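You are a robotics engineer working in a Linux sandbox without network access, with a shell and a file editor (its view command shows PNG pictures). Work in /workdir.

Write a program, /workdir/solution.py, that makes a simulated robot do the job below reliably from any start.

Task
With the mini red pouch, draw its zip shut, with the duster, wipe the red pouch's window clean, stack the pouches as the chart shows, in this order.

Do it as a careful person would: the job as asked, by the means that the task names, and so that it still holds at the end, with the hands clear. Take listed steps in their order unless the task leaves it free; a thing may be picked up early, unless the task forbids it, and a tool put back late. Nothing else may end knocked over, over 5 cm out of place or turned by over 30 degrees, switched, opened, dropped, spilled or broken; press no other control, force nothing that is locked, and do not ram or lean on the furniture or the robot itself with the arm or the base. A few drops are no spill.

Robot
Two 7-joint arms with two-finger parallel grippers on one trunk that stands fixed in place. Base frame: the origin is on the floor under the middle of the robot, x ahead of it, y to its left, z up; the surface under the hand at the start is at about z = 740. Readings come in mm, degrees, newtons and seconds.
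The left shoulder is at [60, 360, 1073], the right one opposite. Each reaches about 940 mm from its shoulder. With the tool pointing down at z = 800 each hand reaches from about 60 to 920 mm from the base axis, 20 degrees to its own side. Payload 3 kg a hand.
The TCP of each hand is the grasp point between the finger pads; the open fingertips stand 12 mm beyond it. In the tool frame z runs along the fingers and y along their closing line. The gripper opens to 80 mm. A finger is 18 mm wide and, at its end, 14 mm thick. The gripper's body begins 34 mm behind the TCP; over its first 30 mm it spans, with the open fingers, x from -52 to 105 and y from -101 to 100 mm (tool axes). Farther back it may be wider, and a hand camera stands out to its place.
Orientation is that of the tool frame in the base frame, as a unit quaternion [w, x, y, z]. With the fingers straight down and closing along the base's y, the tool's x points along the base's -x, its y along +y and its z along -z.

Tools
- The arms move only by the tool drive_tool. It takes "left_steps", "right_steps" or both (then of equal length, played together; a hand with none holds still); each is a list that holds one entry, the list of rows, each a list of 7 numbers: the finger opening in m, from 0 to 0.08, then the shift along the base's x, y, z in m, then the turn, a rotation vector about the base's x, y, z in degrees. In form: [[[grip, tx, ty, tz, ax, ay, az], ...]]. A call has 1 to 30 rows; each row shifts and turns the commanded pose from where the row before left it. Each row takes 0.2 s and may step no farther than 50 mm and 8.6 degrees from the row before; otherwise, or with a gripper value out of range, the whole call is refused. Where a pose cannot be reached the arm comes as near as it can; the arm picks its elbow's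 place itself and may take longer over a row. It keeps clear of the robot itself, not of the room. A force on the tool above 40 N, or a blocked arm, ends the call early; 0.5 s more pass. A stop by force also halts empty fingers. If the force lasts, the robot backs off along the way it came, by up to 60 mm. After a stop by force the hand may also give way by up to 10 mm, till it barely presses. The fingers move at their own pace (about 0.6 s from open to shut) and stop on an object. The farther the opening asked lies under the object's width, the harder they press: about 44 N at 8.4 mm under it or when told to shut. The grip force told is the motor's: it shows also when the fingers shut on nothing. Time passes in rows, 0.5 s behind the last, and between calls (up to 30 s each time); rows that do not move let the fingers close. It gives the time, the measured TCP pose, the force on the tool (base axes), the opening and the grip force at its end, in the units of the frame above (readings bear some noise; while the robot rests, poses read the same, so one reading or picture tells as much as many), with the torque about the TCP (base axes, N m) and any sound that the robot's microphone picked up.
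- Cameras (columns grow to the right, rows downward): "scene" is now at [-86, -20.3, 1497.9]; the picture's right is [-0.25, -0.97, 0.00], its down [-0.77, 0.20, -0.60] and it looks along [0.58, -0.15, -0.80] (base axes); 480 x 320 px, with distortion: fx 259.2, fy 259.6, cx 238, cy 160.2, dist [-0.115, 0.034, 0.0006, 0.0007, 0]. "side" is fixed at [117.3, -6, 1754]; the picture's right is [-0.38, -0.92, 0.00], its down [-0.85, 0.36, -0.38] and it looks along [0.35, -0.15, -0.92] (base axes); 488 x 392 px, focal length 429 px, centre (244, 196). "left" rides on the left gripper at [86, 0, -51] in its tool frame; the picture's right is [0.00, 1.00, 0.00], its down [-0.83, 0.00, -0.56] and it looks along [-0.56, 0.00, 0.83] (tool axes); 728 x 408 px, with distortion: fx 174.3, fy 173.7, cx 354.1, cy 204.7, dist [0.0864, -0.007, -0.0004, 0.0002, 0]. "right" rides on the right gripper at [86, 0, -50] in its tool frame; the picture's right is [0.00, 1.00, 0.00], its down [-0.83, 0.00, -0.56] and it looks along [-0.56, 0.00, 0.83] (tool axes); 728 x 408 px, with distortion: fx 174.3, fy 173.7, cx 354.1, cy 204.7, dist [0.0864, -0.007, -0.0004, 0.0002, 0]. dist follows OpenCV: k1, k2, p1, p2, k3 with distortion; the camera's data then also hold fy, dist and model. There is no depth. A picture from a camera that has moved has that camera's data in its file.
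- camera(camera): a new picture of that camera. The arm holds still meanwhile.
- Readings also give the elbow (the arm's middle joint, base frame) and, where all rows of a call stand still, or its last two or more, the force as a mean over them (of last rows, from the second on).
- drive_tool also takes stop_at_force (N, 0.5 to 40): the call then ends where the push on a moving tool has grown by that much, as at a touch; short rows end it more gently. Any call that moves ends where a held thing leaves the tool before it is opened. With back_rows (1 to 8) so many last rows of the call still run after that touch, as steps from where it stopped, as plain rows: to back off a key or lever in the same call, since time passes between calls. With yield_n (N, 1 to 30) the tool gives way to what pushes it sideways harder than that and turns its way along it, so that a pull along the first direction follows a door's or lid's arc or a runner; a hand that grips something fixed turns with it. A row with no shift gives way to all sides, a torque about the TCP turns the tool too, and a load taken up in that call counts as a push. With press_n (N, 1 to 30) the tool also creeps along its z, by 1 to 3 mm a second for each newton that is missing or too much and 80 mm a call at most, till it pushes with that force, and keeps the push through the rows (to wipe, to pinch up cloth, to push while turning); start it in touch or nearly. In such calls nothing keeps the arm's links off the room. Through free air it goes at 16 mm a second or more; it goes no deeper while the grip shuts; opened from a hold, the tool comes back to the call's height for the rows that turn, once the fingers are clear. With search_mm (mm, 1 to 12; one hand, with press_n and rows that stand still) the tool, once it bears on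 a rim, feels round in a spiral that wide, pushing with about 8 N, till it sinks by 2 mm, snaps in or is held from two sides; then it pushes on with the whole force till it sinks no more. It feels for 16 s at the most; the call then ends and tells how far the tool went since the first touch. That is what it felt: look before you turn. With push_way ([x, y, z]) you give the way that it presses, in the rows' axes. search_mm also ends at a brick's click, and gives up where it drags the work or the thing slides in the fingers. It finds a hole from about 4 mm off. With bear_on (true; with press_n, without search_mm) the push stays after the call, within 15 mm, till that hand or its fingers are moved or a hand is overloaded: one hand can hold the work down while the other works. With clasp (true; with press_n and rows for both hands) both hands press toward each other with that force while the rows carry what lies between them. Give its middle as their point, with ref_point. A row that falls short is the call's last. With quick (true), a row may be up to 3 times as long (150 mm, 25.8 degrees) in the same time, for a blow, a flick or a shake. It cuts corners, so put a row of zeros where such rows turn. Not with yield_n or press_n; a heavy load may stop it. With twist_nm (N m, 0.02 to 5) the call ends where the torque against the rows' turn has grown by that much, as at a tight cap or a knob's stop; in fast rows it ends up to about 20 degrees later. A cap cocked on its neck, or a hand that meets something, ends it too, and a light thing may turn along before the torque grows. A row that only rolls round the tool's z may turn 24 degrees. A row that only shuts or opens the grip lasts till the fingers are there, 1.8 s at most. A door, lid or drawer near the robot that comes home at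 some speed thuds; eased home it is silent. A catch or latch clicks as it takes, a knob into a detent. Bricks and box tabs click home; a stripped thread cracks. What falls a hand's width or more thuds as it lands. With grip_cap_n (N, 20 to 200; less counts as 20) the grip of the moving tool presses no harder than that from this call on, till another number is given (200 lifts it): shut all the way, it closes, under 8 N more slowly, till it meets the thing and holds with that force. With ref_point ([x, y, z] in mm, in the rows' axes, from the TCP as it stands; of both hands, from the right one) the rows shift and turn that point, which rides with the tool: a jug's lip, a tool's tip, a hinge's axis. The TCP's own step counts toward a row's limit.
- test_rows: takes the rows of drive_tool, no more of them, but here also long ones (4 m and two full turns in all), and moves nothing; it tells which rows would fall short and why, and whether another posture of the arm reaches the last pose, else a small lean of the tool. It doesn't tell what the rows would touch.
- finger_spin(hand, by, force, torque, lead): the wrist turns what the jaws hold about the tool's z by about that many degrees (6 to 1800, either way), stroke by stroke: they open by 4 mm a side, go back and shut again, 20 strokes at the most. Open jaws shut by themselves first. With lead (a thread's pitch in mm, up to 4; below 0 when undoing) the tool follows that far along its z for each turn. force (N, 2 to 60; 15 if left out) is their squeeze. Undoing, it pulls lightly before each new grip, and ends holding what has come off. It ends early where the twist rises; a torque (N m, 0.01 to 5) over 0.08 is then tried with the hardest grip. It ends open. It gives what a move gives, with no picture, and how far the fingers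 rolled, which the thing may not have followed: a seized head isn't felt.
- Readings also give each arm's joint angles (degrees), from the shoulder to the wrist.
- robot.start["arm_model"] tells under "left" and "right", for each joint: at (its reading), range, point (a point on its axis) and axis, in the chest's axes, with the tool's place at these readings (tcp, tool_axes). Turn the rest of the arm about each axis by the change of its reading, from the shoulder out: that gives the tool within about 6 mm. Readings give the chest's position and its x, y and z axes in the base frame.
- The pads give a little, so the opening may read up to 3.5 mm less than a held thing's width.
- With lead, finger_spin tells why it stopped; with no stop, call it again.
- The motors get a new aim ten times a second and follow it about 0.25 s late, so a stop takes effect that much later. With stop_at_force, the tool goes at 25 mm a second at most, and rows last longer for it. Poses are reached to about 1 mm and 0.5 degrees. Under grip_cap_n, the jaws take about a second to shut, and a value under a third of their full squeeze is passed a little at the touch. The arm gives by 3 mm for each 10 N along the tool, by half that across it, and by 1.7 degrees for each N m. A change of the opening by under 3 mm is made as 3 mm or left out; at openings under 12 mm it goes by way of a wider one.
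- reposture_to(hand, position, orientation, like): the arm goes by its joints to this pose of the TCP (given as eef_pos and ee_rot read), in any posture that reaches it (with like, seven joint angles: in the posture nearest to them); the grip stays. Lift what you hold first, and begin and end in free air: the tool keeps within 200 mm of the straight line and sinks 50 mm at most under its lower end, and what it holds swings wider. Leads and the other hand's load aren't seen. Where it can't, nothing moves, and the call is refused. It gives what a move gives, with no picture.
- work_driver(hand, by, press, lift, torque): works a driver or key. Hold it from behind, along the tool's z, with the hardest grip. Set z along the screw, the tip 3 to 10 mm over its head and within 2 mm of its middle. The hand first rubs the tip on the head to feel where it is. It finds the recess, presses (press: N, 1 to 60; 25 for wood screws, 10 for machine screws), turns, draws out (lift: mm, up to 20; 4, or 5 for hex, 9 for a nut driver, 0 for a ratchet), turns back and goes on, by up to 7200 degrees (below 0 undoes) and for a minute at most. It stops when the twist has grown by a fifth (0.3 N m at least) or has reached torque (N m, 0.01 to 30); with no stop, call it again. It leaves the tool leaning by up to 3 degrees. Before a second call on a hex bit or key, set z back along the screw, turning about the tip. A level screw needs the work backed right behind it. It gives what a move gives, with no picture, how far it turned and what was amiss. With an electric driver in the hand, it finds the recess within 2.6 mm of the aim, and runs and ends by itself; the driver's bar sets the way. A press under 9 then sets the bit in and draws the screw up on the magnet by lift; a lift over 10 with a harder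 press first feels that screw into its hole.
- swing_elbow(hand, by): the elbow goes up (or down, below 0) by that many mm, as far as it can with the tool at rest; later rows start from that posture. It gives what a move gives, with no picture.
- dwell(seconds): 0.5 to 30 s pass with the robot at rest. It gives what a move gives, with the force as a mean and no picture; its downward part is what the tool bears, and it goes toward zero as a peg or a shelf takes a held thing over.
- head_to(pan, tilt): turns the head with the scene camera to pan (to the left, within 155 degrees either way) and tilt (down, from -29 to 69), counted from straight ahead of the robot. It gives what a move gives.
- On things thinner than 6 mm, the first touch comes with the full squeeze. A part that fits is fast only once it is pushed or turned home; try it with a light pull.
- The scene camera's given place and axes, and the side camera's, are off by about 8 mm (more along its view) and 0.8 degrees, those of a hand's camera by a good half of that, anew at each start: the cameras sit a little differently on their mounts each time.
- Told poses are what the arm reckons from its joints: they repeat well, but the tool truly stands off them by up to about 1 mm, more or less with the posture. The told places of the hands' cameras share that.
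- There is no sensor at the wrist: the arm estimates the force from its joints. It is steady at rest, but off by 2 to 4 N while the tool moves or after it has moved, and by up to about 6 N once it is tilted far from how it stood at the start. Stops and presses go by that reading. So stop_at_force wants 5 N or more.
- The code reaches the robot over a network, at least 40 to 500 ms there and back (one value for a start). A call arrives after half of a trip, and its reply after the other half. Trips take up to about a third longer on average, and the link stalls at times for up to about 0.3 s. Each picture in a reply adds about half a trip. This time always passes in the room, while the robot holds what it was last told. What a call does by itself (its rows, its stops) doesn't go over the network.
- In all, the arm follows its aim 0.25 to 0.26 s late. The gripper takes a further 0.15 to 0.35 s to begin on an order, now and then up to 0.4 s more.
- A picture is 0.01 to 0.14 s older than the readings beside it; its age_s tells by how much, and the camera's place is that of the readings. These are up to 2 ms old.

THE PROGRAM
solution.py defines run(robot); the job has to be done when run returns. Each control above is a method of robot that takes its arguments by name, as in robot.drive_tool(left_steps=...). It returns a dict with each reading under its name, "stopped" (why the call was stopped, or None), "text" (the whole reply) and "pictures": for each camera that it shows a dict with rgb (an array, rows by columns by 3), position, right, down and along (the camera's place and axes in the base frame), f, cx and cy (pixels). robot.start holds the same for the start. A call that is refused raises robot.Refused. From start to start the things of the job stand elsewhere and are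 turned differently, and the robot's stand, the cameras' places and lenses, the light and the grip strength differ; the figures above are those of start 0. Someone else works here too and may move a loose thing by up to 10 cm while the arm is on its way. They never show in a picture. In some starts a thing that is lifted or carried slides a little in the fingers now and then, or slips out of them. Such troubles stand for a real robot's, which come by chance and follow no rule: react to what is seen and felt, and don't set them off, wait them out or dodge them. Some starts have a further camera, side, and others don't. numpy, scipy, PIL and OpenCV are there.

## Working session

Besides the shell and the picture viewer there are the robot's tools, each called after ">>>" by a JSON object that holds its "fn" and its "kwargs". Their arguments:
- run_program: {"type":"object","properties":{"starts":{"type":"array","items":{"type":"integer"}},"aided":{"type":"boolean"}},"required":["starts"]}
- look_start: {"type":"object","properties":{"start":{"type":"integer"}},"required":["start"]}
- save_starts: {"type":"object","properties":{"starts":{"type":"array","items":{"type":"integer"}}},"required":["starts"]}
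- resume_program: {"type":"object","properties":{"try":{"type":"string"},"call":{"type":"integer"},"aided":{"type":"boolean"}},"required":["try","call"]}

Start 0 reads:
t: 0.0
left_eef_pos: [622.2, -44.1, 1003.9]
left_ee_rot: [0.001, 0.0, 1.0, 0.0]
left_contact_force: [0.0, 0.0, 0.0]
left_wrist_torque: [0.0, 0.0, 0.0]
left_opening: 80.0
left_gripper_force: 0.1
left_joint angles: [31.9, 28.8, 4.8, 88.1, -2.6, 63.1, 37.2]
left_elbow: [246.9, 236.0, 1309.8]
right_eef_pos: [478.9, -496.0, 996.8]
right_ee_rot: [0.0, 0.001, 1.0, 0.0]
right_contact_force: [0.0, 0.0, 0.0]
right_wrist_torque: [0.0, 0.0, 0.0]
right_opening: 80.0
right_gripper_force: 0.1
right_joint angles: [-18.7, -12.6, 0.7, 144.5, 0.2, 48.0, -18.0]
right_elbow: [72.0, -363.0, 1398.9]
chest position: [-0.1, 0.1, 1072.9]
chest axes: [[1.0, 0.0004, 0.0], [-0.0004, 1.0, 0.0], [0.0, 0.0, 1.0]]
head pan, tilt: [-14.6, 52.9]
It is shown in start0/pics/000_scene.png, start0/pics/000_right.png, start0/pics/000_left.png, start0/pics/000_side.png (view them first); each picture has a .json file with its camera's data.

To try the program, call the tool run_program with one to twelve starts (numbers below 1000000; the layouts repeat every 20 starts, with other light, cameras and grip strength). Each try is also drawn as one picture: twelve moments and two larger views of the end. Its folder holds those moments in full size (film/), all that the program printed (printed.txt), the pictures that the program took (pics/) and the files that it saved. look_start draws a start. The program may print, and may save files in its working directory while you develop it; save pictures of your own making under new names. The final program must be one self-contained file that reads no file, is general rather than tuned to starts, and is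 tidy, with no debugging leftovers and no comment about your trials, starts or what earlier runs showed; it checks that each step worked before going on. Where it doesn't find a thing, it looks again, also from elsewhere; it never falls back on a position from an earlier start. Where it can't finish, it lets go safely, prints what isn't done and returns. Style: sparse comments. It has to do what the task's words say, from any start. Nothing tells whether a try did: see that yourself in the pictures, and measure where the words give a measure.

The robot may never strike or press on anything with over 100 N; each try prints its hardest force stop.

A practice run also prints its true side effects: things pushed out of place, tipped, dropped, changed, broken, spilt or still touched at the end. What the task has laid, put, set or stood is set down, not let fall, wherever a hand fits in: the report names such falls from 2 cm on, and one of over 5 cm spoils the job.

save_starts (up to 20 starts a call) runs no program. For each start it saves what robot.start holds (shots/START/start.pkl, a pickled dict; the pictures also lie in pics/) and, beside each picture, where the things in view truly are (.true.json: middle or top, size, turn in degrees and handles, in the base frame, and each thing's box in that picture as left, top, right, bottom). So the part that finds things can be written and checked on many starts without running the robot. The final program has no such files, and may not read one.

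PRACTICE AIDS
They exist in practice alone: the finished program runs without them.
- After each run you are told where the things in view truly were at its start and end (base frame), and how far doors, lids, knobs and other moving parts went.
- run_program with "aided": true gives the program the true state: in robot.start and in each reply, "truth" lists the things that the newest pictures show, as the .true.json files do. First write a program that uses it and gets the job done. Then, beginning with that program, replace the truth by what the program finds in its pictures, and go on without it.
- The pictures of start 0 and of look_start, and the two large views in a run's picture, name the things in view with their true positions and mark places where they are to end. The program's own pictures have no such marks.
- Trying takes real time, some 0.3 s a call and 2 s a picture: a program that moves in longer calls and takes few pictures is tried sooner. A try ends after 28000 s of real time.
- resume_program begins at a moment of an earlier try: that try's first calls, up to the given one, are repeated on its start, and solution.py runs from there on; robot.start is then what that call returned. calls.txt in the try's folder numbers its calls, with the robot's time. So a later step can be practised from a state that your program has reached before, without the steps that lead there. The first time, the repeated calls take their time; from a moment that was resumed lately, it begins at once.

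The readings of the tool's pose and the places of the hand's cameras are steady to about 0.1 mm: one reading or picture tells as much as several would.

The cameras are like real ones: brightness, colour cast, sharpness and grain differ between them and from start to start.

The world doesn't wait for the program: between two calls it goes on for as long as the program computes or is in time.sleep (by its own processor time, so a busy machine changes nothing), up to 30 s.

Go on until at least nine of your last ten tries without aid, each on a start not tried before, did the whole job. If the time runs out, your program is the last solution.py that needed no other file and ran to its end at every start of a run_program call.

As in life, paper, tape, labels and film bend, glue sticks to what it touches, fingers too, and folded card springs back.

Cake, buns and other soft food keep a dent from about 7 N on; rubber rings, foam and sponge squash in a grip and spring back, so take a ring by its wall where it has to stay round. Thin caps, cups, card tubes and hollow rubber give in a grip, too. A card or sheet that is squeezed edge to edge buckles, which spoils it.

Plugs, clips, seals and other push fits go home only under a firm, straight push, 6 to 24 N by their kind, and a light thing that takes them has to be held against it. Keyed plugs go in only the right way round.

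```bash
cd /workdir && ls -laR . | head -50 && cat start0/pics/*.json && nproc && free -g && python3 -c "import cv2, numpy, scipy; print(cv2.__version__, numpy.__version__, scipy.__version__)"; python3 --version; pip list 2>/dev/null
```

```text
.:
total 16
drwxr-xr-x  4 agent agent 4096 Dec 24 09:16 .
drwxr-xr-x 22 root  root  4096 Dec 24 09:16 ..
drwxr-xr-x  2 agent agent 4096 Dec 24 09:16 pics
drwxr-xr-x  3 agent agent 4096 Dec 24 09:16 start0

./pics:
total 8
drwxr-xr-x 2 agent agent 4096 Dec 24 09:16 .
drwxr-xr-x 4 agent agent 4096 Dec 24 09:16 ..

./start0:
total 12
drwxr-xr-x 3 agent agent 4096 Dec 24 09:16 .
drwxr-xr-x 4 agent agent 4096 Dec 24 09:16 ..
drwxr-xr-x 2 agent agent 4096 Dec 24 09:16 pics

./start0/pics:
total 1276
drwxr-xr-x 2 agent agent   4096 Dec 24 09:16 .
drwxr-xr-x 3 agent agent   4096 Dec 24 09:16 ..
-rw-r--r-- 1 agent agent    271 Jan  1  1970 000_left.json
-rw-r--r-- 1 agent agent 333941 Jan  1  1970 000_left.png
-rw-r--r-- 1 agent agent    272 Jan  1  1970 000_right.json
-rw-r--r-- 1 agent agent 403643 Jan  1  1970 000_right.png
-rw-r--r-- 1 agent agent    272 Jan  1  1970 000_scene.json
-rw-r--r-- 1 agent agent 252302 Jan  1  1970 000_scene.png
-rw-r--r-- 1 agent agent    195 Jan  1  1970 000_side.json
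-rw-r--r-- 1 agent agent 283921 Jan  1  1970 000_side.png
{"position": [534.8, -43.8, 1054.2], "right": [-0.0007, 1.0, 0.0009], "down": [0.8257, 0.0001, 0.5641], "along": [0.5641, 0.0012, -0.8257], "f": 174.3, "cx": 354.1, "cy": 204.7, "fy": 173.7, "dist": [0.0864, -0.007, -0.0004, 0.0002, 0], "model": "radial", "age_s": 0.044}{"position": [394.0, -495.2, 1046.4], "right": [0.0004, 1.0, 0.0006], "down": [0.8265, -0.0007, 0.5629], "along": [0.5629, 0.0002, -0.8265], "f": 174.3, "cx": 354.1, "cy": 204.7, "fy": 173.7, "dist": [0.0864, -0.007, -0.0004, 0.0002, 0], "model": "radial", "age_s": 0.048}{"position": [-86.0, -20.3, 1497.9], "right": [-0.2512, -0.9679, 0.0], "down": [-0.772, 0.2004, -0.6032], "along": [0.5838, -0.1515, -0.7976], "f": 259.2, "cx": 238.0, "cy": 160.2, "fy": 259.6, "dist": [-0.115, 0.034, 0.0006, 0.0007, 0], "model": "radial", "age_s": 0.014}{"position": [117.3, -6.0, 1754.0], "right": [-0.3848, -0.923, 0.0], "down": [-0.8526, 0.3554, -0.3832], "along": [0.3537, -0.1474, -0.9237], "f": 429.3, "cx": 244.0, "cy": 196.0, "age_s": 0.036}2
               total        used        free      shared  buff/cache   available
Mem:               3           0           3           0           0           3
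Swap:              0           0           0
4.12.0 2.3.5 1.16.1
Python 3.13.15
```

View /workdir/start0/pics/000_scene.png

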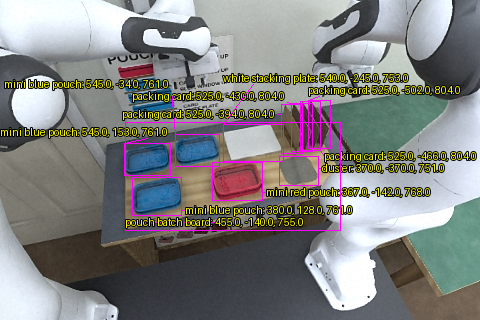

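View /workdir/start0/pics/000_side.png

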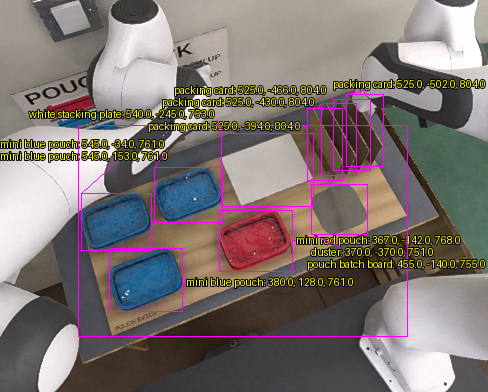

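View /workdir/start0/pics/000_left.png

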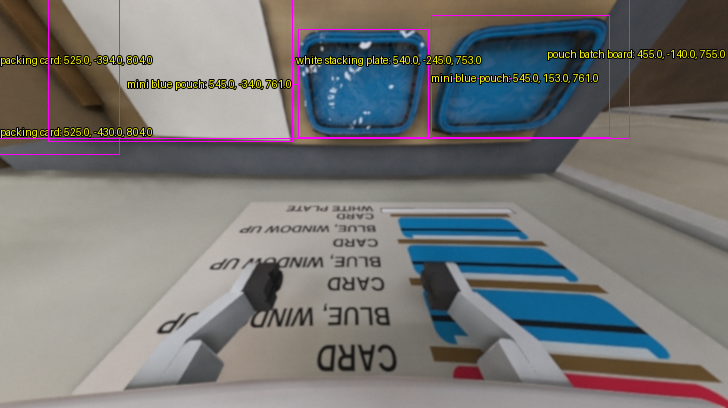

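View /workdir/start0/pics/000_right.png

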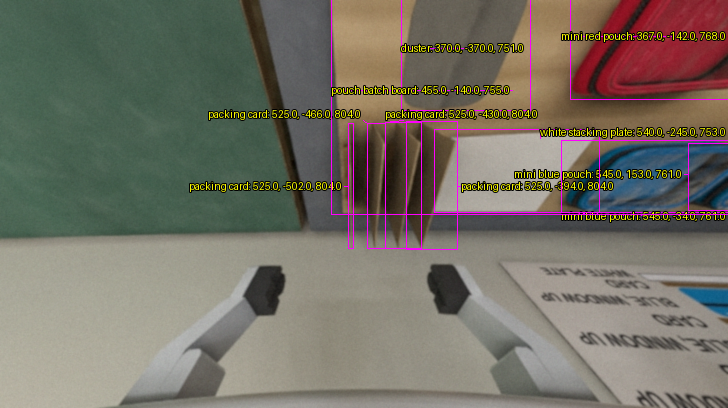

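>>> {"fn": "save_starts", "kwargs": {"starts": [0,1,2,3,4,5,6,7,8,9,10,11,12,13,14,15,16,17,18,19]}}

```text
shots/0: start.pkl, pics/000_scene.true.json, pics/000_right.true.json, pics/000_left.true.json, pics/000_side.true.json
shots/1: start.pkl, pics/000_scene.true.json, pics/000_right.true.json, pics/000_left.true.json, pics/000_side.true.json
shots/2: start.pkl, pics/000_scene.true.json, pics/000_right.true.json, pics/000_left.true.json, pics/000_side.true.json
shots/3: start.pkl, pics/000_scene.true.json, pics/000_right.true.json, pics/000_left.true.json, pics/000_side.true.json
shots/4: start.pkl, pics/000_scene.true.json, pics/000_right.true.json, pics/000_left.true.json, pics/000_side.true.json
shots/5: start.pkl, pics/000_scene.true.json, pics/000_right.true.json, pics/000_left.true.json, pics/000_side.true.json
shots/6: start.pkl, pics/000_scene.true.json, pics/000_right.true.json, pics/000_left.true.json, pics/000_side.true.json
shots/7: start.pkl, pics/000_scene.true.json, pics/000_right.true.json, pics/000_left.true.json, pics/000_side.true.json
shots/8: start.pkl, pics/000_scene.true.json, pics/000_right.true.json, pics/000_left.true.json, pics/000_side.true.json
shots/9: start.pkl, pics/000_scene.true.json, pics/000_right.true.json, pics/000_left.true.json, pics/000_side.true.json
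shots/10: start.pkl, pics/000_scene.true.json, pics/000_right.true.json, pics/000_left.true.json, pics/000_side.true.json
shots/11: start.pkl, pics/000_scene.true.json, pics/000_right.true.json, pics/000_left.true.json, pics/000_side.true.json
shots/12: start.pkl, pics/000_scene.true.json, pics/000_right.true.json, pics/000_left.true.json, pics/000_side.true.json
shots/13: start.pkl, pics/000_scene.true.json, pics/000_right.true.json, pics/000_left.true.json, pics/000_side.true.json
shots/14: start.pkl, pics/000_scene.true.json, pics/000_right.true.json, pics/000_left.true.json, pics/000_side.true.json
shots/15: start.pkl, pics/000_scene.true.json, pics/000_right.true.json, pics/000_left.true.json, pics/000_side.true.json
shots/16: start.pkl, pics/000_scene.true.json, pics/000_right.true.json, pics/000_left.true.json, pics/000_side.true.json
shots/17: start.pkl, pics/000_scene.true.json, pics/000_right.true.json, pics/000_left.true.json, pics/000_side.true.json
shots/18: start.pkl, pics/000_scene.true.json, pics/000_right.true.json, pics/000_left.true.json, pics/000_side.true.json
shots/19: start.pkl, pics/000_scene.true.json, pics/000_right.true.json, pics/000_left.true.json, pics/000_side.true.json
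```

```bash
cd /workdir && ls -la shots/0 shots/0/pics && cat shots/0/pics/000_scene.true.json && echo && cat shots/1/pics/000_side.true.json && python3 -c "
import pickle
d=pickle.load(open('shots/0/start.pkl','rb'))
for k,v in d.items():
    if k=='pictures':
        for c,p in v.items(): print(c,{a:(b if a!='rgb' else b.shape) for a,b in p.items()})
    else: print(k,v)
"
```

```text
shots/0:
total 2772
drwxr-xr-x  3 agent agent    4096 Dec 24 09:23 .
drwxr-xr-x 22 agent agent    4096 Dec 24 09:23 ..
drwxr-xr-x  2 agent agent    4096 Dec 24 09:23 pics
-rw-r--r--  1 agent agent 2822270 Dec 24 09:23 start.pkl

shots/0/pics:
total 1300
drwxr-xr-x 2 agent agent   4096 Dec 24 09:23 .
drwxr-xr-x 3 agent agent   4096 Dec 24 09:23 ..
-rw-r--r-- 1 agent agent    271 Jan  1  1970 000_left.json
-rw-r--r-- 1 agent agent 342940 Jan  1  1970 000_left.png
-rw-r--r-- 1 agent agent   2112 Jan  1  1970 000_left.true.json
-rw-r--r-- 1 agent agent    272 Jan  1  1970 000_right.json
-rw-r--r-- 1 agent agent 411051 Jan  1  1970 000_right.png
-rw-r--r-- 1 agent agent   2230 Jan  1  1970 000_right.true.json
-rw-r--r-- 1 agent agent    272 Jan  1  1970 000_scene.json
-rw-r--r-- 1 agent agent 247046 Jan  1  1970 000_scene.png
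-rw-r--r-- 1 agent agent   2260 Jan  1  1970 000_scene.true.json
-rw-r--r-- 1 agent agent    195 Jan  1  1970 000_side.json
-rw-r--r-- 1 agent agent 280375 Jan  1  1970 000_side.png
-rw-r--r-- 1 agent agent   2256 Jan  1  1970 000_side.true.json
{"time_s": 0.0, "things": [{"name": "mini red pouch", "centre": [367.0, -142.0, 768.0], "corners": [[305.0, -208.0, 767.0], [415.0, -210.0, 761.0], [415.0, -70.0, 761.0], [325.0, -69.0, 771.0]], "top_z": 786.0, "box": [212, 162, 262, 200]}, {"name": "duster", "centre": [370.0, -370.0, 751.0], "corners": [[321.0, -318.0, 750.0], [320.0, -422.0, 750.0], [419.0, -422.0, 750.0], [420.0, -317.0, 750.0]], "top_z": 758.0, "own_corners": [[419.0, -422.0, 750.0], [420.0, -317.0, 750.0], [321.0, -318.0, 750.0], [320.0, -422.0, 750.0]], "lies_open": 1.0, "box": [279, 156, 318, 185]}, {"name": "packing card", "centre": [525.0, -394.0, 804.0], "size": [160.0, 110.0, 2.0], "yaw": 0.0, "tilt": 89, "foot_top_z": [749.0, 859.0], "box": [281, 104, 302, 153]}, {"name": "packing card", "centre": [525.0, -430.0, 804.0], "size": [160.0, 110.0, 2.0], "yaw": 0.0, "tilt": 89, "foot_top_z": [749.0, 859.0], "box": [291, 103, 312, 151]}, {"name": "packing card", "centre": [525.0, -466.0, 804.0], "size": [160.0, 110.0, 2.0], "yaw": 0.0, "tilt": 89, "foot_top_z": [749.0, 859.0], "box": [300, 101, 320, 150]}, {"name": "packing card", "centre": [525.0, -502.0, 804.0], "size": [160.0, 110.0, 2.0], "yaw": 0.0, "tilt": 89, "foot_top_z": [749.0, 859.0], "box": [308, 100, 330, 148]}, {"name": "mini blue pouch", "centre": [380.0, 128.0, 761.0], "corners": [[335.0, 200.0, 757.0], [335.0, 60.0, 764.0], [434.0, 56.0, 750.0], [426.0, 201.0, 757.0]], "top_z": 773.0, "box": [132, 177, 181, 215]}, {"name": "mini blue pouch", "centre": [545.0, 153.0, 761.0], "corners": [[499.0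, 226.0, 757.0], [500.0, 85.0, 763.0], [598.0, 81.0, 750.0], [591.0, 226.0, 757.0]], "top_z": 773.0, "box": [124, 143, 170, 175]}, {"name": "mini blue pouch", "centre": [545.0, -34.0, 761.0], "corners": [[500.0, 38.0, 757.0], [500.0, -102.0, 757.0], [599.0, -106.0, 750.0], [590.0, 39.0, 764.0]], "top_z": 773.0, "box": [175, 134, 219, 166]}, {"name": "white stacking plate", "centre": [540.0, -245.0, 753.0], "size": [200.0, 145.0, 8.0], "yaw": -90.0, "tilt": 0, "foot_top_z": [749.0, 757.0], "box": [223, 124, 283, 161]}, {"name": "pouch batch board", "centre": [455.0, -140.0, 755.0], "size": [760.0, 330.0, 31.0], "yaw": -90.0, "tilt": 0, "foot_top_z": [740.0, 771.0], "box": [125, 122, 340, 230]}]}
{"time_s": 0.0, "things": [{"name": "mini red pouch", "centre": [417.0, -92.0, 768.0], "corners": [[355.0, -158.0, 767.0], [465.0, -160.0, 761.0], [465.0, -20.0, 761.0], [375.0, -19.0, 771.0]], "top_z": 786.0, "box": [155, 165, 199, 219]}, {"name": "duster", "centre": [420.0, -320.0, 751.0], "corners": [[371.0, -268.0, 750.0], [370.0, -372.0, 750.0], [469.0, -372.0, 750.0], [470.0, -267.0, 750.0]], "top_z": 758.0, "own_corners": [[469.0, -372.0, 750.0], [470.0, -267.0, 750.0], [371.0, -268.0, 750.0], [370.0, -372.0, 750.0]], "lies_open": 1.0, "box": [162, 250, 198, 294]}, {"name": "packing card", "centre": [575.0, -344.0, 804.0], "size": [160.0, 110.0, 2.0], "yaw": 0.0, "tilt": 89, "foot_top_z": [749.0, 859.0], "box": [204, 279, 262, 281]}, {"name": "packing card", "centre": [575.0, -380.0, 804.0], "size": [160.0, 110.0, 2.0], "yaw": 0.0, "tilt": 89, "foot_top_z": [749.0, 859.0], "box": [204, 294, 262, 295]}, {"name": "packing card", "centre": [575.0, -416.0, 804.0], "size": [160.0, 110.0, 2.0], "yaw": 0.0, "tilt": 89, "foot_top_z": [749.0, 859.0], "box": [204, 307, 262, 310]}, {"name":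 "packing card", "centre": [575.0, -452.0, 804.0], "size": [160.0, 110.0, 2.0], "yaw": 0.0, "tilt": 89, "foot_top_z": [749.0, 859.0], "box": [221, 321, 262, 325]}, {"name": "mini blue pouch", "centre": [430.0, 178.0, 761.0], "corners": [[385.0, 250.0, 757.0], [385.0, 110.0, 764.0], [484.0, 106.0, 750.0], [476.0, 251.0, 757.0]], "top_z": 773.0, "box": [168, 89, 205, 134]}, {"name": "mini blue pouch", "centre": [595.0, 203.0, 761.0], "corners": [[549.0, 277.0, 757.0], [550.0, 135.0, 763.0], [648.0, 131.0, 750.0], [641.0, 276.0, 757.0]], "top_z": 773.0, "box": [233, 79, 258, 127]}, {"name": "mini blue pouch", "centre": [595.0, 16.0, 761.0], "corners": [[550.0, 88.0, 757.0], [550.0, -52.0, 757.0], [649.0, -56.0, 750.0], [640.0, 89.0, 764.0]], "top_z": 773.0, "box": [221, 133, 258, 184]}, {"name": "white stacking plate", "centre": [646.0, -189.0, 753.0], "size": [200.0, 145.0, 8.0], "yaw": 94.0, "tilt": 0, "foot_top_z": [749.0, 757.0], "box": [229, 192, 284, 262]}, {"name": "pouch batch board", "centre": [505.0, -90.0, 755.0], "size": [760.0, 330.0, 31.0], "yaw": -90.0, "tilt": 0, "foot_top_z": [740.0, 771.0], "box": [151, 81, 265, 328]}]}stopped None
text t: 0.0
left_eef_pos: [622.2, -44.1, 1003.9]
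left_ee_rot: [0.001, 0.0, 1.0, 0.0]
left_contact_force: [0.0, 0.0, 0.0]
left_wrist_torque: [0.0, 0.0, 0.0]
left_opening: 80.0
left_gripper_force: 0.1
left_joint angles: [31.9, 28.8, 4.8, 88.1, -2.6, 63.1, 37.2]
left_elbow: [246.9, 236.0, 1309.8]
right_eef_pos: [478.9, -496.0, 996.8]
right_ee_rot: [0.0, 0.001, 1.0, 0.0]
right_contact_force: [0.0, 0.0, 0.0]
right_wrist_torque: [0.0, 0.0, 0.0]
right_opening: 80.0
right_gripper_force: 0.1
right_joint angles: [-18.7, -12.6, 0.7, 144.5, 0.2, 48.0, -18.0]
right_elbow: [72.0, -363.0, 1398.9]
chest position: [-0.1, 0.1, 1072.9]
chest axes: [[1.0, 0.0004, 0.0], [-0.0004, 1.0, 0.0], [0.0, 0.0, 1.0]]
head pan, tilt: [-14.6, 52.9]
t 0.0
left_eef_pos [622.2, -44.1, 1003.9]
left_ee_rot [0.001, 0.0, 1.0, 0.0]
left_contact_force [0.0, 0.0, 0.0]
left_wrist_torque [0.0, 0.0, 0.0]
left_opening 80.0
left_gripper_force 0.1
left_joint angles [31.9, 28.8, 4.8, 88.1, -2.6, 63.1, 37.2]
left_elbow [246.9, 236.0, 1309.8]
right_eef_pos [478.9, -496.0, 996.8]
right_ee_rot [0.0, 0.001, 1.0, 0.0]
right_contact_force [0.0, 0.0, 0.0]
right_wrist_torque [0.0, 0.0, 0.0]
right_opening 80.0
right_gripper_force 0.1
right_joint angles [-18.7, -12.6, 0.7, 144.5, 0.2, 48.0, -18.0]
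right_elbow [72.0, -363.0, 1398.9]
chest position [-0.1, 0.1, 1072.9]
chest axes [[1.0, 0.0004, 0.0], [-0.0004, 1.0, 0.0], [0.0, 0.0, 1.0]]
head pan, tilt [-14.6, 52.9]
scene {'position': array([ -86. ,  -20.3, 1497.9]), 'right': array([-0.2512, -0.9679,  0.    ]), 'down': array([-0.772 ,  0.2004, -0.6032]), 'along': array([ 0.5838, -0.1515, -0.7976]), 'f': 259.2, 'cx': 238.0, 'cy': 160.2, 'fy': 259.6, 'dist': array([-0.115 ,  0.034 ,  0.0006,  0.0007,  0.    ]), 'model': 'radial', 'age_s': 0.014, 'rgb': (320, 480, 3)}
right {'position': array([ 394. , -495.2, 1046.4]), 'right': array([4.e-04, 1.e+00, 6.e-04]), 'down': array([ 8.265e-01, -7.000e-04,  5.629e-01]), 'along': array([ 5.629e-01,  2.000e-04, -8.265e-01]), 'f': 174.3, 'cx': 354.1, 'cy': 204.7, 'fy': 173.7, 'dist': array([ 0.0864, -0.007 , -0.0004,  0.0002,  0.    ]), 'model': 'radial', 'age_s': 0.048, 'rgb': (408, 728, 3)}
left {'position': array([ 534.8,  -43.8, 1054.2]), 'right': array([-7.e-04,  1.e+00,  9.e-04]), 'down': array([8.257e-01, 1.000e-04, 5.641e-01]), 'along': array([ 0.5641,  0.0012, -0.8257]), 'f': 174.3, 'cx': 354.1, 'cy': 204.7, 'fy': 173.7, 'dist': array([ 0.0864, -0.007 , -0.0004,  0.0002,  0.    ]), 'model': 'radial', 'age_s': 0.044, 'rgb': (408, 728, 3)}
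side {'position': array([ 117.3,   -6. , 1754. ]), 'right': array([-0.3848, -0.923 ,  0.    ]), 'down': array([-0.8526,  0.3554, -0.3832]), 'along': array([ 0.3537, -0.1474, -0.9237]), 'f': 429.3, 'cx': 244.0, 'cy': 196.0, 'age_s': 0.036, 'rgb': (392, 488, 3)}
arm_model {'left': {'at': [31.86, 28.8, 4.76, 88.1, -2.6, 63.13, 37.2], 'range': [[-164.0, 164.0], [-99.0, 99.0], [-164.0, 164.0], [6.0, 174.0], [-164.0, 164.0], [-33.0, 179.0], [-209.0, 119.0]], 'point': [[60.0, 360.0, 0.0], [60.0, 360.0, 0.0], [189.3, 279.6, 276.9], [246.9, 235.8, 237.3], [551.7, 9.1, 137.8], [551.7, 9.1, 137.8], [622.0, -44.2, 30.9]], 'axis': [[0.0, 0.0, -1.0], [0.5278, 0.8493, 0.0], [-0.4092, 0.2543, -0.8763], [0.5878, 0.808, -0.04], [-0.7111, 0.5396, 0.4507], [0.6047, 0.7964, 0.0005], [-0.0013, 0.0004, 1.0]], 'slides': [False, False, False, False, False, False, False], 'tcp': [622.1, -44.2, -69.1], 'tool_axes': [[-1.0, 0.0002, -0.0013], [0.0002, 1.0, -0.0004], [0.0013, -0.0004, -1.0]]}, 'right': {'at': [-18.69, -12.56, 0.71, 144.53, 0.15, 48.04, -18.02], 'range': [[-164.0, 164.0], [-99.0, 99.0], [-164.0, 164.0], [6.0, 174.0], [-164.0, 164.0], [-33.0, 179.0], [-209.0, 119.0]], 'point': [[60.0, -360.0, 0.0], [60.0, -360.0, 0.0], [-5.1, -338.0, 308.4], [71.5, -362.8, 326.4], [395.4, -468.6, 130.9], [395.4, -468.6, 130.9], [479.0, -496.0, 23.9]], 'axis': [[0.0, 0.0, 1.0], [0.3205, 0.9473, 0.0], [-0.2059, 0.0697, 0.9761], [0.3091, 0.951, -0.0027], [0.7065, -0.2315, -0.6687], [0.3107, 0.9505, -0.0007], [-0.0004, -0.0006, -1.0]], 'slides': [False, False, False, False, False, False, False], 'tcp': [478.9, -496.1, -76.1], 'tool_axes': [[-1.0, 0.0014, 0.0004], [0.0014, 1.0, -0.0006], [-0.0004, -0.0006, -1.0]]}}
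```

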